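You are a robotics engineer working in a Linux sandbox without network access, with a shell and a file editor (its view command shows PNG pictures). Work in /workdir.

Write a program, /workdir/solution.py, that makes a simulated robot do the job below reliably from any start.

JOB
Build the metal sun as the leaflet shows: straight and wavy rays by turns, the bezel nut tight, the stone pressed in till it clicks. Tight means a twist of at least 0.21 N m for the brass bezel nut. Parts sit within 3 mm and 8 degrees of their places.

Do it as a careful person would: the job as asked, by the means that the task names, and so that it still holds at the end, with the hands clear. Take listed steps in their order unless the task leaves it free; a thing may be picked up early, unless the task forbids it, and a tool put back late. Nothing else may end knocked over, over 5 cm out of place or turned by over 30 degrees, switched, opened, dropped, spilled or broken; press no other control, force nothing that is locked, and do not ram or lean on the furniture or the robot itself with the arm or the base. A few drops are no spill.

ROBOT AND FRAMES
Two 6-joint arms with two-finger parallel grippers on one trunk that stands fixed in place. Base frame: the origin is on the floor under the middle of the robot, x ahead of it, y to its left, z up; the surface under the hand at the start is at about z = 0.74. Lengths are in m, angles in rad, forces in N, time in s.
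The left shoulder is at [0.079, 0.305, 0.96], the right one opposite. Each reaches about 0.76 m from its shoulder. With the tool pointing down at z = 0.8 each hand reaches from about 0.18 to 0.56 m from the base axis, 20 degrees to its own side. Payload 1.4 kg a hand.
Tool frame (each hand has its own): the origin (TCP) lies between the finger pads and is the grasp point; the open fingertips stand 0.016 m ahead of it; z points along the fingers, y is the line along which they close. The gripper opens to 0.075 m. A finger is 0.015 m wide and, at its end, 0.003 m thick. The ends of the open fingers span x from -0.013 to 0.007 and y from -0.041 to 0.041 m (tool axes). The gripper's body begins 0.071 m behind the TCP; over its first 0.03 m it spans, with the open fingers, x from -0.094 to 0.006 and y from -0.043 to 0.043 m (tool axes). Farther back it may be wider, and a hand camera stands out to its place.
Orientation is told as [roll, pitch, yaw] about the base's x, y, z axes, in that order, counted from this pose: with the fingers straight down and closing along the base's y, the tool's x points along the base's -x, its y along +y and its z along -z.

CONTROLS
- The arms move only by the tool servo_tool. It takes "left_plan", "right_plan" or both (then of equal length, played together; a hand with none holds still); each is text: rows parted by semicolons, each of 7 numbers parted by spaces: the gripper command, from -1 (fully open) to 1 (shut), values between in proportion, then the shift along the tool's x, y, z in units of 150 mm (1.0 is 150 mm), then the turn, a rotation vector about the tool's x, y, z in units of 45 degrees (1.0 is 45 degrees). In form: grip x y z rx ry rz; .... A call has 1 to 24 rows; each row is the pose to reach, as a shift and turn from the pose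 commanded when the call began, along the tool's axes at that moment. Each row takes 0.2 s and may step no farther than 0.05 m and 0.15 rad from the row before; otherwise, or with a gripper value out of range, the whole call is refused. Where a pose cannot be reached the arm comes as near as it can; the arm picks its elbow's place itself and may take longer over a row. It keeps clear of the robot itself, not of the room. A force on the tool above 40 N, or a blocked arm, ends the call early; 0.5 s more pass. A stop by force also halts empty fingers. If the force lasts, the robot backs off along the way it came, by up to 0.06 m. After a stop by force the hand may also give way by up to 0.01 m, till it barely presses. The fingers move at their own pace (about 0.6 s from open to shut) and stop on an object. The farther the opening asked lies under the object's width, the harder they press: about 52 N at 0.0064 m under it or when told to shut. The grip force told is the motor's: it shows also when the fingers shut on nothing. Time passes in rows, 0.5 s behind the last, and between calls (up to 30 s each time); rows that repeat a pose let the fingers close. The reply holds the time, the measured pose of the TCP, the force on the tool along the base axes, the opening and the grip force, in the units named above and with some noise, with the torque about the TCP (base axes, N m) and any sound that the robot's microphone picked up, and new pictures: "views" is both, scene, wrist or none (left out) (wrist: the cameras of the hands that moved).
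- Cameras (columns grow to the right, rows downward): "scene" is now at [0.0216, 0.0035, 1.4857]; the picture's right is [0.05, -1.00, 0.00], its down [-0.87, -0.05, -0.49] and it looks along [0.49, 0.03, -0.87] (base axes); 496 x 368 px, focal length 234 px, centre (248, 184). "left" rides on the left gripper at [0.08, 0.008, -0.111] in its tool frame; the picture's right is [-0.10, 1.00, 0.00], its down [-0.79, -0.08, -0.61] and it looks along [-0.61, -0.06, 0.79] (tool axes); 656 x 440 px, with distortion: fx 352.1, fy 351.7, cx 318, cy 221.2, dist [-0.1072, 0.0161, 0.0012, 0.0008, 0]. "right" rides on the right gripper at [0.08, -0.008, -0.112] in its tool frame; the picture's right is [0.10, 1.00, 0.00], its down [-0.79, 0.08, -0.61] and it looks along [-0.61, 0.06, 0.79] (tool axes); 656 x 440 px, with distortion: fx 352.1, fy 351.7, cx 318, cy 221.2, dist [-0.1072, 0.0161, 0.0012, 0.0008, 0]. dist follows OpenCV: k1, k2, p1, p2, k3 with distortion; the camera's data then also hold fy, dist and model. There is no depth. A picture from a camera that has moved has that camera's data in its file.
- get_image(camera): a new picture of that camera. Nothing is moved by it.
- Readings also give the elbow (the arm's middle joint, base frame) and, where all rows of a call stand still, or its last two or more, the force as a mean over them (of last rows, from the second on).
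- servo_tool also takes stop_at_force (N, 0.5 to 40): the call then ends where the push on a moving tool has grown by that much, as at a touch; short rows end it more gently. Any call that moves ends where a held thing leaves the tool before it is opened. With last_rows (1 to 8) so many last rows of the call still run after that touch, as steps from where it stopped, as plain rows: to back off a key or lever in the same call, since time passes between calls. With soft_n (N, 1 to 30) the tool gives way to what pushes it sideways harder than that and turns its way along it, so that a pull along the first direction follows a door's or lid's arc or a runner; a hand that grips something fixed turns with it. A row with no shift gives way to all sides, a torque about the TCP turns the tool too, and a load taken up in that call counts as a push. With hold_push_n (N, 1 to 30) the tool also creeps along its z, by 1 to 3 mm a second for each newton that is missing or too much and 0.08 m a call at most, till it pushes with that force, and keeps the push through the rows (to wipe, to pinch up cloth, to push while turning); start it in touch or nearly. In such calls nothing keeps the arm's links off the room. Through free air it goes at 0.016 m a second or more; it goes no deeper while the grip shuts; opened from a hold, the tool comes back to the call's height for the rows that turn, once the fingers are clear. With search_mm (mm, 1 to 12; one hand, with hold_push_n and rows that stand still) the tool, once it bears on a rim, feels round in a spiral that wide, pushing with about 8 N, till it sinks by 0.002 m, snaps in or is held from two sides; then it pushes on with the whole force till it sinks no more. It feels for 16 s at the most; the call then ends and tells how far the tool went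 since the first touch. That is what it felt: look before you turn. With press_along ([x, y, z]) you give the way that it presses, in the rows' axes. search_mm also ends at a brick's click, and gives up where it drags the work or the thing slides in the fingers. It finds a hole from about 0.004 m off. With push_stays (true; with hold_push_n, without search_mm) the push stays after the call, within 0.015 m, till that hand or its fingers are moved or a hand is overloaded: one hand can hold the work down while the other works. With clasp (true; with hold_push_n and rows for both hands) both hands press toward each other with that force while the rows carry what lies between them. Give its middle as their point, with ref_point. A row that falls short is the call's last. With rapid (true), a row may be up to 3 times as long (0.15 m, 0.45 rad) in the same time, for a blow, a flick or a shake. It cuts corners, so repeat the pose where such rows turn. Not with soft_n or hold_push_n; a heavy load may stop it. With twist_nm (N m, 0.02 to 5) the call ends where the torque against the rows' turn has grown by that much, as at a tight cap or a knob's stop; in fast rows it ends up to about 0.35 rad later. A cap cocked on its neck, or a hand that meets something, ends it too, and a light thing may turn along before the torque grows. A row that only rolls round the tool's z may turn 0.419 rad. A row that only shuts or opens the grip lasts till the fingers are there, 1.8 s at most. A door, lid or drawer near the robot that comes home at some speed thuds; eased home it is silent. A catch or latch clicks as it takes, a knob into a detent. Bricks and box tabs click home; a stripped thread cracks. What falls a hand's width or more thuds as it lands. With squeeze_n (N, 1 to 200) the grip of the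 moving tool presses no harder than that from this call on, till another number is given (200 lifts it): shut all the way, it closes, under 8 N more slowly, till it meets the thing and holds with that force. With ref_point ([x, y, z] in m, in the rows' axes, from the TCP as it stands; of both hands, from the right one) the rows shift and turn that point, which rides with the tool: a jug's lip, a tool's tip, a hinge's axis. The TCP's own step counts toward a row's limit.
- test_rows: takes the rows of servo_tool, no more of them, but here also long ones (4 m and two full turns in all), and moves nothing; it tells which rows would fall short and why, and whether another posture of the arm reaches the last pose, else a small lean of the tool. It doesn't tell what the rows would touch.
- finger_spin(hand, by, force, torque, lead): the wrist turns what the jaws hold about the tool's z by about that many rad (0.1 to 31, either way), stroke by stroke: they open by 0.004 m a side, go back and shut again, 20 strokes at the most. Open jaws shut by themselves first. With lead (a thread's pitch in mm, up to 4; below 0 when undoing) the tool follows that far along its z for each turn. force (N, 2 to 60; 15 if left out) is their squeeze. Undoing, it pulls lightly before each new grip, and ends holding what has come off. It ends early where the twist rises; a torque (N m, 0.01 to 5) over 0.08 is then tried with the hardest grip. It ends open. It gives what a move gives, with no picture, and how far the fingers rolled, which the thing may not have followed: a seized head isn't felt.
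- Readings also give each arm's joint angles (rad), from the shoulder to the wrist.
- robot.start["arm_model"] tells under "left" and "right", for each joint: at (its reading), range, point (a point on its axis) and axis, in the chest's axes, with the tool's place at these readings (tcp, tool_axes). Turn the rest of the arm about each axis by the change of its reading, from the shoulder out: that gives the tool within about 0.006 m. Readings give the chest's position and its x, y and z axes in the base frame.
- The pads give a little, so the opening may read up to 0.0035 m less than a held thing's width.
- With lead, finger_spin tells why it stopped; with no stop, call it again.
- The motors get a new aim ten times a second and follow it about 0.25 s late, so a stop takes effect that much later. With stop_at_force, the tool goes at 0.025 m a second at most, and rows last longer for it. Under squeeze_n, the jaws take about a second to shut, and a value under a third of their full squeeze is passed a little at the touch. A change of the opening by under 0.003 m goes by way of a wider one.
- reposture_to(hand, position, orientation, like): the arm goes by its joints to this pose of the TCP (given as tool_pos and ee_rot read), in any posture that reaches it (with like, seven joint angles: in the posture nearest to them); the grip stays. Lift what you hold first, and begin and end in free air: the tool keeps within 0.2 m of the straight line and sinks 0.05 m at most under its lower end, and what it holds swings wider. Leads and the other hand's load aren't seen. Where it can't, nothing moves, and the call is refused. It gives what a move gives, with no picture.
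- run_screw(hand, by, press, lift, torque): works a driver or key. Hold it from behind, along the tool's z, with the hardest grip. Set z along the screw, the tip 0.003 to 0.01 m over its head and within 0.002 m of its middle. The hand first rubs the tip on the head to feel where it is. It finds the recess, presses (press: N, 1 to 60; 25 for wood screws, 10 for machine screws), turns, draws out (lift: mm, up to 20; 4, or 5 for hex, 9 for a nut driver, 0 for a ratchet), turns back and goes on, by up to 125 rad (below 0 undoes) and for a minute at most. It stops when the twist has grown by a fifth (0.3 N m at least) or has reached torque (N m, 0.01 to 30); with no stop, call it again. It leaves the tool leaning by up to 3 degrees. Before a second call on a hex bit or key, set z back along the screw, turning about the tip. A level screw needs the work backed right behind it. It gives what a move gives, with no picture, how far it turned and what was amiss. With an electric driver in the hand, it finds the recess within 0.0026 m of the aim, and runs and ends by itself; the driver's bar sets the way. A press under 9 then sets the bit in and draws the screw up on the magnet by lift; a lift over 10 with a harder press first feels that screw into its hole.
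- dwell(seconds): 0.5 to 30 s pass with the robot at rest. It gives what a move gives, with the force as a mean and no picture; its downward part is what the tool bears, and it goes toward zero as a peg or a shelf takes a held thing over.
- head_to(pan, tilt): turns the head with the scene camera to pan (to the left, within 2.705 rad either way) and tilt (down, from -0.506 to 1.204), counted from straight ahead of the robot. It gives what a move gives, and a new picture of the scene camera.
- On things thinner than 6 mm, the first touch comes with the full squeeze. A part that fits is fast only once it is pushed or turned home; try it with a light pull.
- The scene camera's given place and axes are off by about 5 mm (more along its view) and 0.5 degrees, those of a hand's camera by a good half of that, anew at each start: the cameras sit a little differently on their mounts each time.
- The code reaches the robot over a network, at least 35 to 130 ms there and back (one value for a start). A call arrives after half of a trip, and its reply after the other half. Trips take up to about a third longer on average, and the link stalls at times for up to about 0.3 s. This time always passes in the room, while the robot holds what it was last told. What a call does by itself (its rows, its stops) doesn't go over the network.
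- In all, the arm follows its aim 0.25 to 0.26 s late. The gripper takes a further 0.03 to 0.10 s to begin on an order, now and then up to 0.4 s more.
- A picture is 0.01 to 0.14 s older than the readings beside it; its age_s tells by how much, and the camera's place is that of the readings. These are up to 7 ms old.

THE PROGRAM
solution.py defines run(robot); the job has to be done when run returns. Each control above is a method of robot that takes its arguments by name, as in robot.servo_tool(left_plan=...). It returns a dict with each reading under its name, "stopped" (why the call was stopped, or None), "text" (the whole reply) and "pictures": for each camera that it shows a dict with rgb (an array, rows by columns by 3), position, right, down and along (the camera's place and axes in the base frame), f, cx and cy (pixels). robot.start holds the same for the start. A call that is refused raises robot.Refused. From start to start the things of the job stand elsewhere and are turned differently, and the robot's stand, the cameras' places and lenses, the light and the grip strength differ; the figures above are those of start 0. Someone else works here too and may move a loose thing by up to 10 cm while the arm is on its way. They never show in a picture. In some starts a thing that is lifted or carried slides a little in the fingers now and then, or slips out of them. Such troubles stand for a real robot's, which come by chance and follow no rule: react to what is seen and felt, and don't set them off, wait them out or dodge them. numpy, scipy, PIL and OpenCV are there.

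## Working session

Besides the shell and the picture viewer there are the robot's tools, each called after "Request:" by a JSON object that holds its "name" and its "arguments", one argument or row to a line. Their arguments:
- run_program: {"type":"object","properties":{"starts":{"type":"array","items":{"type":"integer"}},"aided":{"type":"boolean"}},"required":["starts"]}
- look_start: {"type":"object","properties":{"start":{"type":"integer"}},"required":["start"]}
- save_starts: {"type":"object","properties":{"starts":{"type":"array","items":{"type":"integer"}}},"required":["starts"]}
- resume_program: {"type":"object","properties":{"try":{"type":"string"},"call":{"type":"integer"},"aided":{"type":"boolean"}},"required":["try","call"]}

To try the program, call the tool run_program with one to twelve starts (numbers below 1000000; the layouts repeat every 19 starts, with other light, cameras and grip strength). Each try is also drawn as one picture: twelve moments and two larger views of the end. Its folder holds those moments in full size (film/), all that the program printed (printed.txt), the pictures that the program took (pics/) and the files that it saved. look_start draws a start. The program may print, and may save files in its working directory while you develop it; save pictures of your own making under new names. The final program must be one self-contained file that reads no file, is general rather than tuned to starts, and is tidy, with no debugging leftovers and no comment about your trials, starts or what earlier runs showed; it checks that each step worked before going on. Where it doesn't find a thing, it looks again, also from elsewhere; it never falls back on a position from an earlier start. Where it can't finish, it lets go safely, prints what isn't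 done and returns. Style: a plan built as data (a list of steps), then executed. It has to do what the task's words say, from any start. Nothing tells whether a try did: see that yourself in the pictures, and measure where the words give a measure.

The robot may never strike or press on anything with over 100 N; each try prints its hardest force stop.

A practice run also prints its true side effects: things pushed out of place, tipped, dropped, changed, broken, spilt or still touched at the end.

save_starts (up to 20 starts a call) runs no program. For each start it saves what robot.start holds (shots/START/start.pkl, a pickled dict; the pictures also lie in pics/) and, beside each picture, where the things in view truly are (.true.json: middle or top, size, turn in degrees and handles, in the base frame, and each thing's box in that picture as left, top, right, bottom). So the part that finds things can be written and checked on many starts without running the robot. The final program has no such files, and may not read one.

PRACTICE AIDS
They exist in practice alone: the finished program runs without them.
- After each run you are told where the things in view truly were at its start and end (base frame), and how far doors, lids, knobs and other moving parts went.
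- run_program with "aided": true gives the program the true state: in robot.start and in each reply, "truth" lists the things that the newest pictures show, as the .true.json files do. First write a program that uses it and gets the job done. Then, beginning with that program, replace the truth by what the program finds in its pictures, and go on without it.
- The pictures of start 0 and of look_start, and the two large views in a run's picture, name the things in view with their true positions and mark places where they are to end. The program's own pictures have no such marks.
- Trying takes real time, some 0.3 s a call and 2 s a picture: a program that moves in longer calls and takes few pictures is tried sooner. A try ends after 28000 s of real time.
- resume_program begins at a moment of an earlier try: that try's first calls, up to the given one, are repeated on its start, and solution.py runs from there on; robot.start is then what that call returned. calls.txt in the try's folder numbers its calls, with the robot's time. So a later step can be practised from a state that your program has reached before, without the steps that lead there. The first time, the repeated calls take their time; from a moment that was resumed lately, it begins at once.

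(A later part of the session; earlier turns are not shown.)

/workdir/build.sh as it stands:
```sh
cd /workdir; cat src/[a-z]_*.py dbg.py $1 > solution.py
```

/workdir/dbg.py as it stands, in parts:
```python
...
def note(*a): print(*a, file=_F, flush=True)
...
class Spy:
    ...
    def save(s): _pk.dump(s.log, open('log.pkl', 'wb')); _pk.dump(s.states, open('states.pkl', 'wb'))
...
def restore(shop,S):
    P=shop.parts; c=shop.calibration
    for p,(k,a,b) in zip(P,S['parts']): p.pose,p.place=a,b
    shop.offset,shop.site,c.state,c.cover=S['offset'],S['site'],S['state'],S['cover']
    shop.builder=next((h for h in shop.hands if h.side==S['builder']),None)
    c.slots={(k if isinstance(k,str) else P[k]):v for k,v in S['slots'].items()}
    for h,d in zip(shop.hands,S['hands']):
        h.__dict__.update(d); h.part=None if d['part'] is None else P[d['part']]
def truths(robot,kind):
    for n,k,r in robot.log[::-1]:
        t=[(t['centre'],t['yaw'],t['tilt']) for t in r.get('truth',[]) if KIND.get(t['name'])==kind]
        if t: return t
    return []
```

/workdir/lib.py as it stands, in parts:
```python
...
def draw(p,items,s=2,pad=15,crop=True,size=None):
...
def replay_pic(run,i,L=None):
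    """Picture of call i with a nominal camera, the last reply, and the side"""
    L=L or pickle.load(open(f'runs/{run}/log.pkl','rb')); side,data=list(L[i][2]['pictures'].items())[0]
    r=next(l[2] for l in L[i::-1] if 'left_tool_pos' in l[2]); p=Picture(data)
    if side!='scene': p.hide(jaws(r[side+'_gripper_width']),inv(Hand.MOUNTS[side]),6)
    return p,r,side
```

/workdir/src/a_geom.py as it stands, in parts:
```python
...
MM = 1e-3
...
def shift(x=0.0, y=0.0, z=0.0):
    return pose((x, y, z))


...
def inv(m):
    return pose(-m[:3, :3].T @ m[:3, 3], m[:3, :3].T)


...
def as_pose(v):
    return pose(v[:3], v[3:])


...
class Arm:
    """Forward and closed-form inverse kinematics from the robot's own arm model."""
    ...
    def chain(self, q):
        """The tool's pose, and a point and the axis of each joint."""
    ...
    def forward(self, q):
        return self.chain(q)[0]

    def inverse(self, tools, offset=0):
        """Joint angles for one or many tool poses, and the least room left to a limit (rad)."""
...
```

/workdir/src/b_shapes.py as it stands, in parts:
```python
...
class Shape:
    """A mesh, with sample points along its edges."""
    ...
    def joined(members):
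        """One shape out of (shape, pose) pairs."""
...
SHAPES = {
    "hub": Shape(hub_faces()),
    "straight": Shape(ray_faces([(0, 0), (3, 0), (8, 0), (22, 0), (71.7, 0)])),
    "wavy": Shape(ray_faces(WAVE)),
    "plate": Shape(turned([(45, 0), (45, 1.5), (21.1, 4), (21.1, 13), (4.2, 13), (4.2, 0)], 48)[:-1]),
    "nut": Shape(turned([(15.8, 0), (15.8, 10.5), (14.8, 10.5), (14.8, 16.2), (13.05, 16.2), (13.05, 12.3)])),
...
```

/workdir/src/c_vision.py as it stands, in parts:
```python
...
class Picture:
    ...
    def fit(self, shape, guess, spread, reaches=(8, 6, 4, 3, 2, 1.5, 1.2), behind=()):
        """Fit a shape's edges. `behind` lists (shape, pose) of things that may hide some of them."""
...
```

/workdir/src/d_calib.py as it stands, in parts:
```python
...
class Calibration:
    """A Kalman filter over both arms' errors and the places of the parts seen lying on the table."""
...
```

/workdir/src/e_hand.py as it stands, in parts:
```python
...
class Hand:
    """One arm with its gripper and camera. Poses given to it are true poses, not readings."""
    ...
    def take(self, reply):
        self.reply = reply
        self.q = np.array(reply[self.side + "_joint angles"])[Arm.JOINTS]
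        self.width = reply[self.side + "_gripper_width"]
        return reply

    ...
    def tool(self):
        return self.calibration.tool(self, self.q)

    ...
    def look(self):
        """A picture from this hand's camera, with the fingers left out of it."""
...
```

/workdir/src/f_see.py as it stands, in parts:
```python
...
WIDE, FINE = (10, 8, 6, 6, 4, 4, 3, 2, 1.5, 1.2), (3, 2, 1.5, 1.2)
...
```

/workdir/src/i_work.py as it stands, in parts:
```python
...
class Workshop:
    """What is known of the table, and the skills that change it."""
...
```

```bash
cd /workdir
cat > ta.py <<'E'
from lib import *
import re
L=pickle.load(open('runs/015_start3/log.pkl','rb'))
S=pickle.load(open('shots/0/start.pkl','rb')); arm=Arm(S['arm_model']['left'],S['chest position'])
aim=pickle.load(open('runs/014_start3/states.pkl','rb'))[40][1]['hands'][0]['aim']
C=arm.forward(aim); X=[];Y=[]
for n,k,r in L[1:]:
    if n=='servo_tool':
        row=np.array(k['left_plan'].split(';')[-1].split(),float)[1:]*([.15]*3+[np.pi/4]*3)
        C=C@as_pose(row); aim=arm.inverse(C)[0]; q=np.array(r['left_joint angles'])[Arm.JOINTS]
        if r['stopped']: break
        t,p,a=arm.chain(q); J=np.c_[np.cross(a,t[:3,3]-p),a]
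        X.append(aim-q); Y.append(J@np.r_[r['left_force'],r['left_moment']])
X=np.array(X);Y=np.array(Y)
for j in range(6):
    A=np.c_[X[:,j],np.ones(len(X))]; c=np.linalg.lstsq(A,Y[:,j],rcond=None)[0]; print(j,c,np.std(A@c-Y[:,j]),X[:,j].std())
print(L[-3][2]['text'])
E
python ta.py; grep -n "" runs/015_start3/calls.txt | tail -8
```

```text
0 [-18.139  -0.092] 0.22225825392065846 0.0036290200132792186
1 [-12.333  -0.359] 0.4557348882508251 0.014074392796786813
2 [-57.31   -0.334] 0.5009345877408407 0.007367037397358317
3 [22.278 -0.01 ] 0.39621256138090977 0.00794371901060151
4 [-3.615  0.002] 0.11198192108541785 0.007650922117413536
5 [-1.023 -0.01 ] 0.08198151089541061 0.010882353192226076
clock: 1247.6
left_tool_pos: [0.41, 0.166, 0.7887]
left_ee_rot: [0.002, -0.001, 0.567]
left_force: [0.2, 0.2, -1.2]
left_moment: [-0.03, -0.02, -0.01]
left_gripper_width: 0.0482
left_gripper_force: 0.1
left_joint angles: [0.279, 0.695, 0.0, 1.676, 0.773, 1.573, 0.846]
left_elbow: [0.2421, 0.248, 1.1628]
right_tool_pos: [0.1785, -0.4374, 0.9499]
right_ee_rot: [0.004, -0.035, -0.941]
right_force: [-0.3, 0.2, 0.1]
right_moment: [0.02, -0.01, -0.04]
right_gripper_width: 0.0416
right_gripper_force: 0.0
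right_joint angles: [-0.876, -0.206, 0.0, 2.124, 1.189, 1.569, 0.065]
right_elbow: [0.0381, -0.274, 1.2179]
left joints allow a turn about the tool's z of: [2.967, -1.222]
chest position: [-0.0, -0.0001, 0.9599]
chest axes: [[1.0, 0.0, 0.0], [0.0, 1.0, 0.0], [0.0, 0.0, 1.0]]
head pan, tilt: [0.0, 1.051]
567:567 1240.0 s servo_tool
568:568 1241.4 s servo_tool
569:569 1245.0 s servo_tool
570:570 1246.4 s servo_tool
571:571 1246.5 s get_image
572:572 1247.6 s servo_tool
573:573 1249.6 s servo_tool
574:574 1249.7 s get_image
```

```bash
cd /workdir && cat >> ta.py <<'E'
for x,y in list(zip(X,Y))[-42:]: print((x*1e3).round(),y.round(2))
E
python ta.py | tail -42
```

```text
[ 1. 14.  2. -7. 11.  7.] [-0.12 -0.87  0.02  0.42 -0.06 -0.1 ]
[  1.  18.  -3.   4.   9. -15.] [ 0.07 -0.75 -0.5  -0.17 -0.22  0.06]
[  2.  -8.  14. -15.  10. -15.] [-0.43 -1.28 -1.47 -0.55 -0.06 -0.03]
[  3.  -6.   8. -12.  -6.  -6.] [ 0.19 -0.78 -1.21 -0.45 -0.1  -0.1 ]
[  3.  -4.   7. -12.  -6.  -7.] [-0.11 -0.14 -0.78 -0.52  0.04 -0.09]
[  0. -16. -18.  13.  -6.  -6.] [-0.1   0.82  0.4  -0.08 -0.01 -0.03]
[ -6. -18.   6. -10.   5.   6.] [ 0.03 -0.07 -1.31 -1.06 -0.07  0.22]
[ -8. -18.   7. -11.   6.   6.] [ 0.12 -0.09 -0.8  -0.61 -0.06  0.1 ]
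[  1.  12.   6. -11.   9.   3.] [-0.29 -0.27  0.14  0.26  0.08 -0.09]
[ 2. 15.  2. -8.  8.  7.] [ 0.2  -0.36  0.05  0.23 -0.19 -0.04]
[ 2. 15. -2. -4.  8.  3.] [-0.61 -0.75 -0.25  0.27  0.12 -0.09]
[ -0.  22. -11.   9.  10. -19.] [ 0.1  -0.54  0.34  0.51 -0.12 -0.01]
[  1.  -5.  12. -18.  15. -13.] [ 0.07 -1.41 -1.41 -0.48  0.02 -0.01]
[  0.  -6.   8. -14.  -7. -16.] [-0.19 -0.62 -1.13 -0.43  0.05 -0.15]
[  0.  -6.   8. -14.  -7. -10.] [-0.01 -0.32 -0.67 -0.37  0.02 -0.04]
[  0. -17. -12.   2.  -7.  -6.] [ 0.17  0.7   0.33 -0.13 -0.15 -0.04]
[ -9. -14.   0.  -6.   6.   7.] [ 0.08 -0.07 -0.41 -0.29 -0.05  0.02]
[ -5. -19.   5. -11.  10.  11.] [-0.03  0.12 -0.53 -0.5   0.02  0.07]
[ 3. 14.  1. -9. 13.  4.] [-0.07 -0.1   0.1   0.2   0.   -0.05]
[ 2. 16. -0. -6. 11.  9.] [ 0.06 -0.3   0.17  0.3  -0.12 -0.07]
[ 2. 14.  2. -8.  8.  5.] [ 0.42 -0.75  0.05  0.38 -0.29 -0.08]
[  2.  18.  -5.   4.  10. -17.] [-0.17 -0.62  0.66  0.86  0.03 -0.06]
[  2.  -6.  11. -15.  14. -16.] [ 0.04 -1.37 -1.45 -0.47 -0.16 -0.05]
[  1.  -5.   9. -14.  -6.  -7.] [-0.06 -0.88 -1.02 -0.15  0.11 -0.06]
[  1.  -5.   9. -14.  -6.  -7.] [ 0.24 -0.57 -1.1  -0.6  -0.03 -0.1 ]
[ -0. -16. -14.  11.  -7.  -5.] [ 0.1   0.5   0.35  0.02 -0.08  0.03]
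[ -8. -20.   5. -13.   6.   4.] [ 0.2   0.24 -0.44 -0.5  -0.07  0.04]
[ -5. -18.   6. -15.   8.  10.] [-0.07 -0.17 -0.5  -0.32 -0.01  0.05]
[ 2. 15.  1. -9. 11.  8.] [-0.16  0.16  0.13  0.06  0.06  0.01]
[ 2. 14.  3. -8. 11.  6.] [-0.42 -0.76 -0.78 -0.27  0.07  0.04]
[-2. 14.  3. -8.  8.  4.] [-0.19 -1.01 -0.36  0.2  -0.03 -0.09]
[  4.  20.  -5.   5.   8. -40.] [ 0.03 -0.9  -0.85 -0.28 -0.26  0.37]
[  5.  -5.  12.  -4.   5. -46.] [-0.6  -1.16 -1.49 -0.73  0.18  0.19]
[ -3.  -7.  13.  -5.   4. -43.] [ 0.2  -0.86 -1.17 -0.33 -0.18  0.19]
[ -3.  -7.  13.  -7.   6. -12.] [-0.04 -0.09 -0.43 -0.32 -0.03 -0.01]
[ -2. -16. -18.  11.   6.  -7.] [-0.06  0.75  0.56  0.08 -0.08  0.03]
[ -5. -17.   4.  -9.   8.   5.] [ 0.18  0.02 -0.57 -0.47 -0.12  0.09]
[ -5. -17.   5. -10.   8.  11.] [-0.1  -0.26 -0.89 -0.57 -0.01  0.1 ]
[-0. 15.  2. -9.  8.  6.] [ 0.04 -0.21  0.05  0.18 -0.08 -0.03]
[ 3. 14. -1. -5. 12.  4.] [ 0.41 -0.27  0.06  0.2  -0.23 -0.04]
[  3.  10.   8. -14.  13.   8.] [ 0.09 -0.29 -0.2  -0.01 -0.1   0.01]
[  3.  10.   6. -13.   8.   6.] [ 0.05 -0.8  -0.41  0.09 -0.08 -0.05]
```

```bash
cd /workdir && cat > x7.py <<'E'
K=np.array([80,80,80,40,10,10.])
def exert(hand,push,twist,rows=3):
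    t,p,a=hand.arm.chain(hand.q); J=np.c_[np.cross(a,t[:3,3]-p),a]
    d=J@[0,0,-push,0,0,-twist]/K
    hand.run(list(np.linspace(hand.aim,hand.q+d+np.clip(2*d,-hand.FRICTION,hand.FRICTION)*.7,rows+1)[1:])+[hand.q+d+np.clip(2*d,-hand.FRICTION,hand.FRICTION)*.7]*3)
    r=hand.reply; S=hand.side
    note(push,twist,(hand.q*1e3).round(),((hand.aim-hand.q)*1e3).round(),r.get(S+'_mean force'),r[S+'_moment'],hand.width,[x for x in r['text'].split('\n') if 'sound' in x or 'hear' in x])
def run(robot):
    robot=Spy(robot); shop=Workshop(robot)
    try:
        restore(shop,_pk.load(open('/workdir/runs/015_start3/states.pkl','rb'))[10][1])
        hand=shop.builder; part=hand.part; S=hand.side; hand.aim=hand.q; hand.opening=0
        T=lambda: (hand.look(), note('true',truths(robot,'nut'),truths(robot,'hub'),truths(robot,'plate')))
        T()
        for f in 0,5,10,15,20: exert(hand,f,0)
        T()
        for tw in .2,.3,.4,.5,.6,.7:
            for i in range(4): exert(hand,20,tw,1)
            T()
        exert(hand,20,0); exert(hand,20,0); T()
        for tw in -.1,-.2,-.3,-.35,-.4,-.45,-.5,-.6:
            for i in range(2): exert(hand,25,tw,1)
            T()
        exert(hand,30,0)
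        for tw in .4,.6,.8,1,1.2,1.5:
            for i in range(3): exert(hand,30,tw,1)
            T()
        note(hand.reply['text'])
    finally: robot.save()
E
sh build.sh x7.py
```

```text
(no output)
```

Request:
{"name": "resume_program", "arguments": {
  "try": "015_start3",
  "call": 569,
  "aided": true
}}

```text
start 3: the program ran to its end; ended at 1345 s after 89 calls; force stops 0; side effects: sun face is still touched; sun nut is still touched; picture: runs/016_start3/film.png
truly, at the start (base frame, m): sun hub middle [0.475, 0.182, 0.754], turned -80.0 degrees; straight brass ray middle [0.354, 0.332, 0.745], turned 97.0 degrees; wavy copper ray middle [0.549, -0.134, 0.745], turned -10.0 degrees; straight brass ray middle [0.354, 0.007, 0.745], turned 66.0 degrees; wavy copper ray middle [0.474, 0.381, 0.745], turned 88.0 degrees; straight brass ray middle [0.593, 0.361, 0.745], turned -153.0 degrees; wavy copper ray middle [0.434, -0.089, 0.745], turned 18.0 degrees; straight brass ray middle [0.564, -0.022, 0.745], turned 157.0 degrees; wavy copper ray middle [0.626, 0.217, 0.745], turned 77.0 degrees; straight brass ray middle [0.485, 0.273, 0.745], turned 17.0 degrees; wavy copper ray middle [0.595, 0.075, 0.745], turned -27.0 degrees; copper face plate middle [0.472, 0.504, 0.747], turned -42.0 degrees; brass bezel nut middle [0.419, -0.157, 0.748], turned 159.0 degrees; turquoise centre stone middle [0.447, -0.24, 0.748], turned -113.0 degrees
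truly, at the end (base frame, m): sun hub middle [0.41, 0.165, 0.754], turned -130.0 degrees; straight brass ray middle [0.339, 0.192, 0.745], turned 161.0 degrees; wavy copper ray middle [0.37, 0.223, 0.745], turned 125.0 degrees; straight brass ray middle [0.363, 0.107, 0.745], turned -127.0 degrees; wavy copper ray middle [0.407, 0.095, 0.745], turned -91.0 degrees; straight brass ray middle [0.483, 0.185, 0.745], turned 16.0 degrees; straight brass ray middle [0.413, 0.24, 0.745], turned 89.0 degrees; wavy copper ray middle [0.342, 0.146, 0.745], turned -163.0 degrees; straight brass ray middle [0.451, 0.103, 0.745], turned -55.0 degrees; wavy copper ray middle [0.453, 0.221, 0.745], turned 52.0 degrees; copper face plate middle [0.41, 0.165, 0.755], turned -83.0 degrees; brass bezel nut middle [0.41, 0.165, 0.769], turned 122.0 degrees; turquoise centre stone middle [0.447, -0.24, 0.748], turned -113.0 degrees; leaflet middle [0.815, 0.087, 0.873], turned -84.0 degrees
```

```bash
cd /workdir && grep -v -E '^(descend|# pic)' runs/016_start3/dbg.txt | cut -c1-200 | head -100
```

```text
true [([0.416, 0.166, 0.769], 143.0, 0)] [([0.416, 0.166, 0.754], -117.0, 0)] [([0.417, 0.166, 0.755], -70.0, 0)]
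0 0 [ 279.  714. 1674.  735. 1574.  845.] [ 0. -2.  0.  0.  0.  0.] [1.12, -0.3, 0.63] [-0.21, -0.06, -0.02] 0.0302 []
5 0 [ 279.  714. 1676.  733. 1576.  845.] [ 0. 32. 15. -5. 21. -1.] [2.48, -0.33, 7.86] [-0.13, -0.02, -0.01] 0.0302 []
10 0 [ 278.  716. 1677.  731. 1578.  845.] [  1.  53.  28. -13.  37.  -1.] [0.79, -0.09, 12.28] [0.04, 0.02, -0.01] 0.0302 []
15 0 [ 278.  717. 1677.  730. 1578.  845.] [  0.  76.  40. -17.  55.  -1.] [1.95, -0.83, 17.23] [0.0, 0.04, 0.0] 0.0302 []
20 0 [ 279.  717. 1679.  728. 1580.  846.] [ -1. 100.  50. -19.  68.  -3.] [1.78, -0.59, 21.29] [-0.05, 0.04, 0.0] 0.0302 []
true [([0.416, 0.166, 0.769], 143.0, 0)] [([0.416, 0.166, 0.754], -118.0, 0)] [([0.417, 0.166, 0.755], -71.0, 0)]
20 0.2 [ 281.  717. 1679.  728. 1580.  845.] [  3. 100.  52. -21.  69. -25.] [0.87, 0.04, 21.25] [-0.02, -0.05, 0.08] 0.0302 []
20 0.2 [ 283.  717. 1679.  728. 1580.  845.] [  3. 100.  52. -21.  69. -26.] [0.52, 0.55, 21.18] [-0.09, -0.04, 0.11] 0.0302 []
20 0.2 [ 283.  717. 1679.  728. 1580.  845.] [  5. 100.  52. -21.  69. -26.] [0.64, 0.55, 21.63] [-0.02, -0.01, 0.11] 0.0302 []
20 0.2 [ 283.  717. 1679.  728. 1580.  845.] [  5. 100.  52. -21.  69. -26.] [0.69, 0.35, 21.18] [-0.08, -0.1, 0.08] 0.0302 []
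true [([0.416, 0.166, 0.769], 143.0, 0)] [([0.416, 0.166, 0.754], -118.0, 0)] [([0.417, 0.166, 0.755], -71.0, 0)]
20 0.3 [ 283.  717. 1679.  728. 1580.  843.] [  7. 100.  52. -21.  69. -34.] [0.35, 0.68, 21.15] [-0.05, -0.01, 0.12] 0.0302 []
20 0.3 [ 283.  719. 1679.  728. 1580.  843.] [  7.  97.  52. -21.  69. -36.] [0.19, 0.58, 21.04] [-0.11, -0.06, 0.17] 0.0302 []
20 0.3 [ 283.  719. 1679.  728. 1580.  841.] [  7.  99.  52. -21.  69. -33.] [0.57, 0.83, 21.09] [-0.1, 0.0, 0.17] 0.0302 []
20 0.3 [ 283.  719. 1679.  728. 1580.  841.] [  7.  99.  52. -21.  69. -35.] [0.16, 0.52, 20.9] [-0.08, -0.1, 0.16] 0.0302 []
true [([0.416, 0.166, 0.769], 143.0, 0)] [([0.416, 0.166, 0.754], -118.0, 0)] [([0.417, 0.166, 0.755], -71.0, 0)]
20 0.4 [ 283.  719. 1679.  728. 1580.  838.] [  8.  99.  52. -21.  69. -42.] [1.56, 0.33, 21.26] [-0.1, -0.01, 0.23] 0.0302 []
20 0.4 [ 283.  719. 1679.  728. 1580.  838.] [  8.  99.  52. -21.  69. -45.] [1.3, 0.12, 20.97] [-0.13, -0.01, 0.21] 0.0302 []
20 0.4 [ 283.  719. 1679.  728. 1580.  836.] [  8.  99.  52. -21.  69. -43.] [1.68, 0.34, 21.06] [-0.08, 0.01, 0.2] 0.0302 []
20 0.4 [ 284.  719. 1679.  728. 1580.  834.] [  7.  99.  52. -21.  69. -43.] [1.73, 0.29, 20.93] [-0.1, -0.03, 0.18] 0.0302 []
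true [([0.416, 0.166, 0.769], 142.0, 0)] [([0.416, 0.166, 0.754], -118.0, 0)] [([0.417, 0.166, 0.755], -71.0, 0)]
20 0.5 [ 284.  719. 1679.  728. 1580.  833.] [  9.  99.  52. -21.  68. -54.] [1.24, 0.35, 20.81] [-0.02, 0.09, 0.27] 0.0302 []
20 0.5 [ 284.  719. 1679.  728. 1580.  831.] [  9.  99.  52. -21.  68. -53.] [1.71, 0.16, 20.83] [-0.02, 0.08, 0.24] 0.0302 []
20 0.5 [ 284.  719. 1679.  728. 1580.  829.] [  9.  99.  52. -21.  68. -53.] [1.83, 0.17, 20.89] [-0.04, 0.08, 0.27] 0.0302 []
20 0.5 [ 284.  719. 1679.  728. 1580.  826.] [  9.  99.  52. -21.  68. -52.] [1.97, -0.09, 20.51] [-0.02, 0.14, 0.26] 0.0302 []
true [([0.416, 0.166, 0.769], 142.0, 0)] [([0.416, 0.166, 0.754], -118.0, 0)] [([0.417, 0.166, 0.755], -71.0, 0)]
20 0.6 [ 284.  719. 1679.  728. 1580.  822.] [ 10.  99.  52. -21.  68. -61.] [1.41, 0.01, 20.8] [0.0, 0.15, 0.34] 0.0302 []
20 0.6 [ 284.  719. 1679.  728. 1580.  819.] [ 10.  99.  52. -22.  67. -62.] [2.9, -0.96, 21.47] [0.03, 0.17, 0.33] 0.0302 []
20 0.6 [ 284.  719. 1679.  728. 1580.  817.] [ 10.  99.  52. -22.  67. -63.] [1.92, -0.67, 20.88] [0.06, 0.19, 0.33] 0.0302 []
20 0.6 [ 286.  719. 1677.  728. 1580.  813.] [  8.  99.  54. -22.  67. -61.] [1.87, -0.62, 20.82] [0.01, 0.14, 0.34] 0.0302 []
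true [([0.416, 0.166, 0.769], 141.0, 0)] [([0.416, 0.166, 0.754], -119.0, 0)] [([0.417, 0.166, 0.755], -72.0, 0)]
20 0.7 [ 286.  719. 1679.  726. 1580.  808.] [ 12.  99.  50. -19.  67. -70.] [2.54, -0.04, 21.35] [0.04, 0.16, 0.43] 0.0302 []
20 0.7 [ 286.  719. 1679.  726. 1580.  805.] [ 12.  99.  52. -21.  66. -72.] [2.43, -0.33, 21.1] [0.03, 0.15, 0.4] 0.0302 []
20 0.7 [ 286.  719. 1677.  726. 1580.  801.] [ 12.  99.  54. -22.  66. -71.] [2.76, -0.37, 21.2] [0.02, 0.17, 0.31] 0.0302 []
20 0.7 [ 286.  719. 1679.  724. 1580.  796.] [ 12.  99.  50. -19.  66. -71.] [2.25, -1.13, 21.41] [0.09, 0.16, 0.39] 0.0302 []
true [([0.416, 0.166, 0.769], 140.0, 0)] [([0.416, 0.166, 0.754], -119.0, 0)] [([0.416, 0.166, 0.755], -72.0, 0)]
20 0 [ 284.  719. 1677.  726. 1580.  799.] [  2.  99.  54. -23.  67.  -5.] [0.71, -0.23, 20.74] [-0.04, -0.01, 0.02] 0.0302 []
20 0 [ 284.  719. 1677.  726. 1580.  799.] [  0.  99.  52. -21.  67.  -2.] [0.35, -0.13, 20.91] [-0.03, -0.04, 0.04] 0.0302 []
true [([0.416, 0.166, 0.769], 140.0, 0)] [([0.416, 0.166, 0.754], -119.0, 0)] [([0.416, 0.166, 0.755], -72.0, 0)]
25 -0.1 [ 281.  721. 1682.  724. 1581.  810.] [  0. 120.  58. -23.  81.   3.] [0.65, -0.04, 24.75] [-0.07, -0.1, -0.01] 0.0302 []
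25 -0.1 [ 279.  721. 1686.  724. 1581.  819.] [ -1. 121.  59. -25.  83.   5.] [2.16, -1.03, 24.98] [-0.05, 0.04, -0.07] 0.0302 []
true [([0.416, 0.166, 0.769], 140.0, 0)] [([0.416, 0.166, 0.754], -119.0, 0)] [([0.416, 0.166, 0.755], -72.0, 0)]
25 -0.2 [ 278.  721. 1688.  724. 1581.  836.] [ -4. 121.  60. -26.  83.   8.] [1.63, -1.0, 25.78] [-0.03, -0.06, -0.07] 0.0301 []
25 -0.2 [ 278.  721. 1688.  724. 1581.  845.] [ -5. 121.  62. -26.  85.  16.] [1.64, -0.87, 25.7] [0.02, -0.02, -0.15] 0.0301 []
true [([0.416, 0.166, 0.769], 140.0, 0)] [([0.416, 0.166, 0.754], -119.0, 0)] [([0.416, 0.166, 0.755], -72.0, 0)]
25 -0.3 [ 276.  723. 1688.  726. 1583.  860.] [ -5. 119.  62. -27.  83.  20.] [1.05, -0.78, 24.89] [-0.01, -0.01, -0.24] 0.0301 []
25 -0.3 [ 278.  723. 1688.  726. 1583.  871.] [ -9. 121.  62. -26.  85.  24.] [0.85, -0.29, 25.86] [-0.11, -0.08, -0.29] 0.0301 []
true [([0.416, 0.166, 0.769], 140.0, 0)] [([0.416, 0.166, 0.754], -119.0, 0)] [([0.416, 0.166, 0.755], -72.0, 0)]
25 -0.35 [ 276.  723. 1688.  728. 1583.  878.] [ -5. 121.  62. -27.  86.  33.] [0.38, 0.27, 25.09] [-0.11, -0.08, -0.33] 0.0301 []
25 -0.35 [ 276.  723. 1688.  728. 1583.  883.] [ -7. 121.  62. -26.  87.  36.] [0.44, 0.49, 25.13] [-0.15, -0.07, -0.33] 0.0301 []
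true [([0.416, 0.166, 0.769], 140.0, 0)] [([0.416, 0.166, 0.754], -119.0, 0)] [([0.416, 0.166, 0.755], -72.0, 0)]
25 -0.4 [ 274.  723. 1688.  730. 1583.  892.] [ -6. 121.  62. -27.  87.  37.] [1.05, 0.44, 25.46] [-0.14, -0.08, -0.34] 0.0301 []
25 -0.4 [ 274.  724. 1689.  730. 1585.  899.] [ -8. 120.  61. -26.  86.  39.] [0.5, -0.38, 26.12] [-0.14, -0.21, -0.37] 0.0302 []
true [([0.416, 0.166, 0.769], 141.0, 0)] [([0.416, 0.166, 0.754], -118.0, 0)] [([0.416, 0.166, 0.755], -71.0, 0)]
25 -0.45 [ 274.  724. 1689.  731. 1585.  904.] [ -8. 121.  62. -27.  87.  46.] [0.54, 0.14, 25.65] [-0.15, -0.19, -0.39] 0.0302 []
25 -0.45 [ 272.  724. 1689.  731. 1585.  909.] [ -6. 121.  62. -26.  87.  46.] [0.11, -0.31, 26.41] [-0.13, -0.17, -0.38] 0.0302 []
true [([0.416, 0.166, 0.769], 142.0, 0)] [([0.416, 0.166, 0.754], -118.0, 0)] [([0.416, 0.166, 0.755], -71.0, 0)]
25 -0.5 [ 272.  724. 1689.  731. 1585.  918.] [ -9. 121.  62. -26.  88.  47.] [0.81, -0.03, 25.83] [-0.15, -0.21, -0.37] 0.0302 []
25 -0.5 [ 272.  724. 1688.  733. 1585.  927.] [ -9. 121.  63. -27.  88.  47.] [-0.42, -0.08, 25.68] [-0.17, -0.26, -0.34] 0.0302 []
true [([0.416, 0.166, 0.769], 142.0, 0)] [([0.416, 0.166, 0.754], -118.0, 0)] [([0.416, 0.166, 0.755], -71.0, 0)]
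25 -0.6 [ 269.  723. 1691.  735. 1583.  948.] [ -7. 122.  59. -27.  91.  45.] [-0.04, -0.2, 25.86] [-0.13, -0.26, -0.34] 0.0302 []
25 -0.6 [ 267.  724. 1691.  737. 1581.  970.] [ -8. 120.  62. -28.  93.  44.] [-0.47, 0.52, 25.48] [-0.2, -0.33, -0.33] 0.0302 []
true [([0.416, 0.166, 0.769], 145.0, 0)] [([0.416, 0.166, 0.754], -118.0, 0)] [([0.416, 0.166, 0.755], -71.0, 0)]
30 0 [ 269.  731. 1691.  737. 1581.  970.] [ -2. 136.  73. -29. 111.   5.] [2.54, -0.94, 29.08] [-0.14, -0.11, -0.08] 0.0302 []
30 0.4 [ 274.  735. 1691.  737. 1581.  962.] [  3. 138.  72. -30. 112. -34.] [1.33, -0.12, 29.13] [-0.12, -0.09, 0.07] 0.0302 []
30 0.4 [ 274.  738. 1691.  733. 1580.  949.] [  8. 139.  71. -27. 112. -29.] [1.54, 0.18, 28.69] [-0.16, -0.07, 0.08] 0.0301 []
30 0.4 [ 276.  737. 1695.  728. 1581.  942.] [  6. 143.  67. -26. 110. -35.] [2.45, -0.05, 29.93] [-0.25, -0.06, 0.12] 0.0301 []
true [([0.416, 0.166, 0.769], 145.0, 0)] [([0.416, 0.166, 0.754], -118.0, 0)] [([0.416, 0.166, 0.755], -71.0, 0)]
30 0.6 [ 276.  738. 1693.  726. 1580.  929.] [ 10. 141.  73. -29. 111. -49.] [2.01, -0.24, 29.41] [-0.17, -0.11, 0.29] 0.0301 []
30 0.6 [ 276.  738. 1693.  724. 1578.  920.] [ 10. 142.  71. -29. 111. -54.] [2.09, -0.32, 29.45] [-0.14, -0.09, 0.31] 0.0301 []
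30 0.6 [ 276.  738. 1693.  724. 1578.  911.] [ 10. 142.  71. -31. 109. -54.] [0.59, 0.14, 29.37] [-0.25, -0.18, 0.35] 0.0301 []
true [([0.415, 0.166, 0.769], 144.0, 0)] [([0.415, 0.166, 0.754], -118.0, 0)] [([0.416, 0.166, 0.755], -71.0, 0)]
30 0.8 [ 278.  738. 1693.  721. 1578.  894.] [ 11. 142.  71. -28. 109. -66.] [1.57, -0.52, 30.17] [-0.17, -0.03, 0.39] 0.0301 []
30 0.8 [ 278.  738. 1693.  719. 1576.  878.] [ 13. 142.  71. -29. 109. -67.] [1.87, -0.26, 29.8] [-0.18, 0.05, 0.37] 0.0301 []
30 0.8 [ 278.  738. 1693.  717. 1574.  866.] [ 13. 142.  71. -29. 109. -72.] [2.13, -0.49, 29.69] [-0.07, 0.13, 0.38] 0.0301 []
true [([0.415, 0.166, 0.769], 142.0, 0)] [([0.415, 0.166, 0.754], -118.0, 0)] [([0.416, 0.166, 0.755], -72.0, 0)]
30 1 [ 281.  740. 1691.  716. 1574.  841.] [ 12. 140.  73. -30. 107. -79.] [3.03, -0.85, 29.49] [0.08, 0.38, 0.48] 0.0301 []
30 1 [ 283.  740. 1691.  714. 1576.  822.] [ 13. 142.  71. -29. 102. -85.] [4.13, -0.96, 30.09] [0.21, 0.56, 0.49] 0.0301 []
30 1 [ 284.  740. 1689.  714. 1574.  799.] [ 14. 142.  73. -32. 103. -81.] [4.14, -2.03, 30.02] [0.36, 0.57, 0.46] 0.0301 []
true [([0.415, 0.166, 0.769], 138.0, 0)] [([0.415, 0.166, 0.754], -119.0, 0)] [([0.416, 0.166, 0.755], -73.0, 0)]
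30 1.2 [ 288.  740. 1688.  712. 1576.  764.] [ 14. 142.  72. -30.  98. -89.] [3.86, -1.95, 29.53] [0.31, 0.54, 0.51] 0.0301 []
30 1.2 [ 291.  742. 1686.  712. 1576.  737.] [ 15. 140.  73. -32.  96. -98.] [3.64, -1.48, 29.52] [0.2, 0.51, 0.58] 0.0301 []
30 1.2 [ 295.  742. 1686.  710. 1578.  710.] [ 14. 142.  71. -31.  91. -98.] [3.65, -1.19, 30.33] [0.08, 0.33, 0.62] 0.0302 []
true [([0.414, 0.166, 0.769], 133.0, 0)] [([0.414, 0.166, 0.754], -121.0, 0)] [([0.414, 0.166, 0.755], -74.0, 0)]
30 1.5 [ 302.  740. 1686.  709. 1578.  656.] [  15.  144.   71.  -32.   89. -100.] [4.53, -1.72, 29.82] [0.12, 0.42, 0.63] 0.0302 []
30 1.5 [ 309.  742. 1684.  709. 1578.  604.] [  15.  139.   72.  -33.   83. -103.] [3.24, -0.9, 29.18] [-0.01, 0.34, 0.7] 0.0302 []
30 1.5 [ 316.  742. 1684.  707. 1576.  550.] [  15.  141.   70.  -32.   79. -101.] [3.56, -1.32, 29.08] [0.03, 0.24, 0.67] 0.0302 []
true [([0.41, 0.165, 0.769], 122.0, 0)] [([0.41, 0.165, 0.754], -130.0, 0)] [([0.41, 0.165, 0.755], -83.0, 0)]
clock: 1344.4
left_tool_pos: [0.4038, 0.1644, 0.7684]
left_ee_rot: [0.0, -0.011, 0.234]
left_force: [3.8, -2.3, 29.8]
left_mean force: [3.56, -1.32, 29.08]
left_moment: [0.03, 0.24, 0.67]
left_gripper_width: 0.0302
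left_gripper_force: 55.9
left_joint angles: [0.316, 0.742, 0.0, 1.684, 0.707, 1.576, 0.55]
left_elbow: [0.2479, 0.238, 1.1549]
right_tool_pos: [0.1783, -0.4373, 0.9499]
```

```bash
cd /workdir
cat > ta.py <<'E'
from lib import *
L=pickle.load(open('runs/015_start3/log.pkl','rb'))
S=pickle.load(open('runs/015_start3/states.pkl','rb'))[10][1]
hubp=S['parts'][0][1]
sun=Shape.joined([(SHAPES['hub'],np.eye(4))]+[(SHAPES[k],pl) for k,p,pl in S['parts'] if pl is not None])
idx=[i for i,l in enumerate(L) if l[0]=='get_image' and i>10]
ims=[]
for n,i in enumerate(idx[1:-2:2]):
    p,r,side=replay_pic('015_start3',i,L)
    if n==0:
        st=pickle.load(open('shots/0/start.pkl','rb'))
        class R: start=dict(st)
        c=Calibration(); c.state=S['state']; h=Hand(R,'left',c); h.mount=S['hands'][0]['mount']
    h.take(r); cam=h.tool@h.mount
    hub=p.fit(sun,inv(cam)@hubp,[.004,.004,.002,.01,.01,.03],WIDE).pose if n<11 else hub
    fs=[p.fit(SHAPES['nut'],hub@shift(z=z*MM),[1e-5,1e-5,.003,.005,.005,1e-4],FINE) for z in np.arange(20,29.5,1)]
    print(n,round(27.7-(n+1)*.632,1),[(round((inv(hub)@f.pose)[2,3]*1e3,1),int(f.score)) for f in fs])
    f=max(fs,key=lambda f:f.score)
    if n in(0,4,8,11): ims+=[draw(p,[(SHAPES['nut'],f.pose)],size=450),draw(p,[(SHAPES['nut'],hub@shift(z=max(20.7,27.7-(n+1)*.632)*MM))],size=450)]
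save(ims,'v/a.png',4)
E
python ta.py | sed 's/np.float64//g'
```

```text
0 27.1 [((21.4), 140), ((22.2), 166), ((22.4), 168), ((22.6), 169), ((25.0), 173), ((25.8), 223), ((26.1), 233), ((26.4), 237), ((27.9), 170), ((29.2), 204)]
1 26.4 [((21.3), 132), ((22.0), 158), ((22.2), 163), ((22.4), 160), ((24.8), 212), ((25.2), 208), ((25.7), 226), ((26.6), 199), ((28.0), 191), ((28.2), 191)]
2 25.8 [((21.4), 196), ((21.6), 200), ((21.7), 199), ((22.9), 122), ((24.4), 202), ((25.5), 238), ((25.7), 250), ((26.4), 212), ((28.0), 220), ((28.0), 221)]
3 25.2 [((21.2), 199), ((21.3), 201), ((21.4), 200), ((24.0), 221), ((24.3), 213), ((25.0), 242), ((25.3), 244), ((27.6), 232), ((27.7), 233), ((27.7), 232)]
4 24.5 [((20.9), 187), ((21.0), 188), ((22.8), 154), ((23.8), 245), ((24.1), 249), ((24.3), 255), ((27.0), 221), ((27.1), 234), ((27.2), 234), ((28.7), 114)]
5 23.9 [((20.2), 187), ((20.3), 187), ((23.0), 252), ((23.2), 246), ((23.8), 259), ((24.2), 263), ((26.6), 246), ((26.7), 247), ((26.7), 246), ((29.5), 174)]
6 23.3 [((19.8), 153), ((22.4), 233), ((22.4), 233), ((22.5), 232), ((23.1), 202), ((25.4), 137), ((26.2), 208), ((26.2), 208), ((28.8), 168), ((29.0), 172)]
7 22.6 [((19.5), 142), ((22.1), 247), ((22.5), 256), ((22.7), 263), ((22.9), 265), ((25.4), 204), ((25.5), 205), ((25.6), 203), ((28.3), 146), ((28.7), 142)]
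8 22.0 [((21.7), 243), ((21.9), 252), ((22.1), 257), ((22.3), 261), ((23.3), 185), ((24.9), 192), ((25.0), 192), ((27.7), 153), ((28.1), 171), ((28.4), 145)]
9 21.4 [((20.9), 244), ((21.1), 239), ((21.8), 243), ((22.2), 245), ((24.0), 162), ((24.4), 185), ((25.2), 117), ((27.2), 168), ((27.3), 168), ((29.8), 157)]
10 20.7 [((20.7), 242), ((21.4), 298), ((21.5), 305), ((22.1), 216), ((23.8), 233), ((23.9), 233), ((26.7), 173), ((26.8), 175), ((29.0), 174), ((29.2), 178)]
11 20.1 [((19.7), 46), ((21.6), 39), ((22.0), 41), ((22.8), 33), ((24.4), 29), ((25.6), 39), ((25.9), 39), ((26.9), 35), ((27.4), 35), ((28.2), 29)]
```

View /workdir/v/a.png

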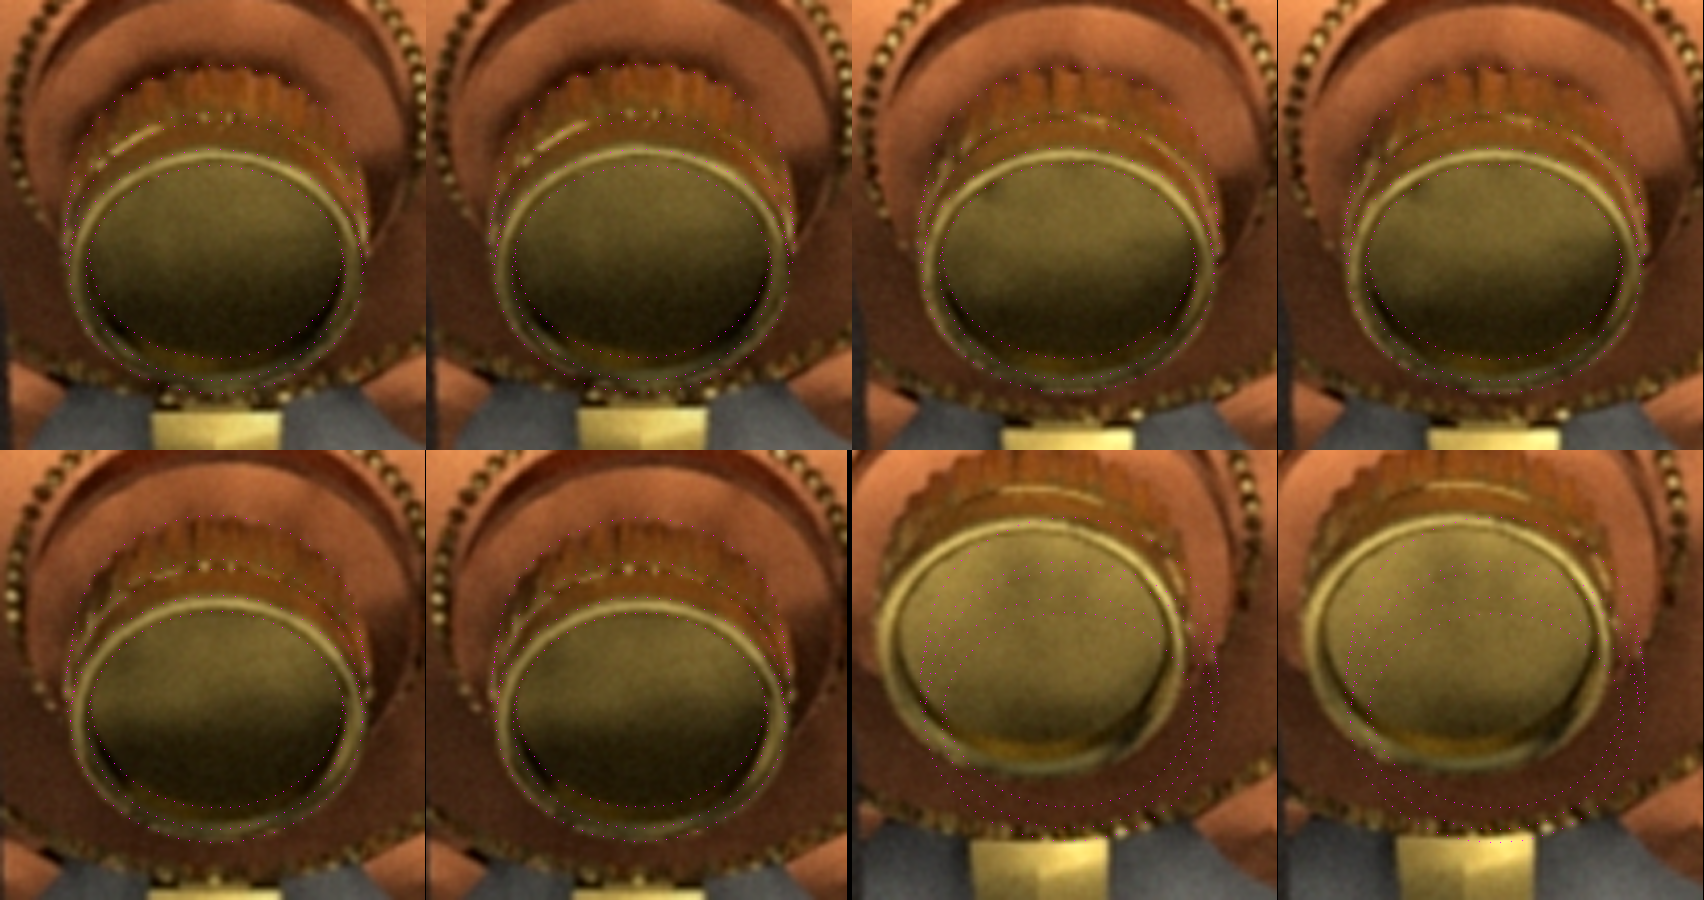

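```bash
cd /workdir && for r in 010_start0 010_start1 010_start3 010_start8 011_start0 011_start5 012_start0 012_start13 012_start14 012_start3 012_start8; do echo "== $r takes $(grep -c '^take' runs/$r/dbg.txt)"; grep -E '^take|left the tool|TROUBLE' runs/$r/dbg.txt | awk '/^take/{n++; last=$0} !/^take/{print "  after take",n,"(",last,")",substr($0,1,110)}' | grep -v 'TROUBLE the .* arm was stopped'; done
```

```text
== 010_start0 takes 9
  after take 1 ( take r wavy 0  0.0195 ) TROUBLE the straight ray is no longer where it was
  after take 3 ( take r hub 0  0.007 ) TROUBLE the straight ray has moved
  after take 9 ( take r straight 33 B 0.0172 ) # 217 servo_tool stopped in row 9 (right hand): the held thing left the tool; the commanded pose is now the me
== 010_start1 takes 9
  after take 7 ( take l straight 24  0.0173 ) TROUBLE the straight ray is no longer where it was
  after take 9 ( take r straight 0 B 0.0175 ) TROUBLE the straight ray isn't seen between the fingers
== 010_start3 takes 12
  after take 12 ( take l wavy 24  0.0167 ) TROUBLE the wavy ray isn't seen between the fingers
== 010_start8 takes 0
  after take  (  ) TROUBLE the face plate lies out of reach
  after take  (  ) TROUBLE the face plate lies out of reach
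  after take  (  ) TROUBLE the face plate lies out of reach
  after take  (  ) TROUBLE the face plate lies out of reach
== 011_start0 takes 0
== 011_start5 takes 0
== 012_start0 takes 10
  after take 1 ( take r wavy 0  0.0195 ) # 40 servo_tool stopped in row 1 (right hand): the held thing left the tool; the commanded pose is now the mea
  after take 5 ( take r straight 0  0.0175 ) TROUBLE the straight ray isn't where it should be
  after take 7 ( take l straight 0 B 0.0172 ) TROUBLE the sun isn't where it was
  after take 8 ( take l straight 0 B 0.0175 ) TROUBLE the sun isn't where it was
  after take 9 ( take l straight 0 B 0.0172 ) TROUBLE the sun isn't where it was
  after take 10 ( take l straight 0 B 0.0175 ) # 321 servo_tool stopped in row 18 (left hand): the held thing left the tool; the commanded pose is now the me
  after take 10 ( take l straight 0 B 0.0175 ) TROUBLE not found: straight ray
  after take 10 ( take l straight 0 B 0.0175 ) TROUBLE not found: straight ray
== 012_start13 takes 21
  after take 16 ( take r wavy 0  0.0194 ) TROUBLE the sun isn't where it was
  after take 21 ( take r plate 0  0.0422 ) TROUBLE the face plate doesn't sit in its place
  after take 21 ( take r plate 0  0.0422 ) TROUBLE not found: face plate
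  after take 21 ( take r plate 0  0.0422 ) TROUBLE not found: face plate
  after take 21 ( take r plate 0  0.0422 ) TROUBLE not found: face plate
  after take 21 ( take r plate 0  0.0422 ) TROUBLE not found: face plate
  after take 21 ( take r plate 0  0.0422 ) TROUBLE not found: face plate
== 012_start14 takes 19
  after take 8 ( take l straight 24 B 0.017 ) TROUBLE the straight ray isn't where it should be
  after take 14 ( take l wavy 0 B 0.0195 ) TROUBLE the wavy ray doesn't go into its place
  after take 15 ( take l wavy 0 B 0.0195 ) TROUBLE the wavy ray doesn't go into its place
  after take 17 ( take r wavy 24 B 0.0189 ) TROUBLE the wavy ray isn't where it should be
  after take 19 ( take l plate 24  0.0431 ) TROUBLE the face plate doesn't sit in its place
  after take 19 ( take l plate 24  0.0431 ) TROUBLE not found: face plate
  after take 19 ( take l plate 24  0.0431 ) TROUBLE not found: face plate
  after take 19 ( take l plate 24  0.0431 ) TROUBLE not found: face plate
  after take 19 ( take l plate 24  0.0431 ) TROUBLE not found: face plate
  after take 19 ( take l plate 24  0.0431 ) TROUBLE not found: face plate
== 012_start3 takes 16
  after take 3 ( take l straight 0  0.0175 ) # 80 servo_tool stopped in row 1 (left hand): the held thing left the tool; the commanded pose is now the meas
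  after take 16 ( take l plate 0  0.0434 ) TROUBLE the face plate doesn't sit in its place
  after take 16 ( take l plate 0  0.0434 ) TROUBLE not found: face plate
  after take 16 ( take l plate 0  0.0434 ) TROUBLE not found: face plate
  after take 16 ( take l plate 0  0.0434 ) TROUBLE not found: face plate
  after take 16 ( take l plate 0  0.0434 ) TROUBLE not found: face plate
  after take 16 ( take l plate 0  0.0434 ) TROUBLE not found: face plate
== 012_start8 takes 11
  after take 8 ( take l straight 24  0.017 ) # 215 servo_tool stopped in row 9 (left hand): the held thing left the tool; the commanded pose is now the mea
  after take 11 ( take l wavy 0  0.019 ) # 283 servo_tool stopped in row 12 (left hand): the held thing left the tool; the commanded pose is now the me
  after take 11 ( take l wavy 0  0.019 ) TROUBLE not found: wavy ray
  after take 11 ( take l wavy 0  0.019 ) TROUBLE not found: wavy ray
  after take 11 ( take l wavy 0  0.019 ) TROUBLE not found: wavy ray
  after take 11 ( take l wavy 0  0.019 ) TROUBLE not found: wavy ray
  after take 11 ( take l wavy 0  0.019 ) TROUBLE not found: wavy ray
```

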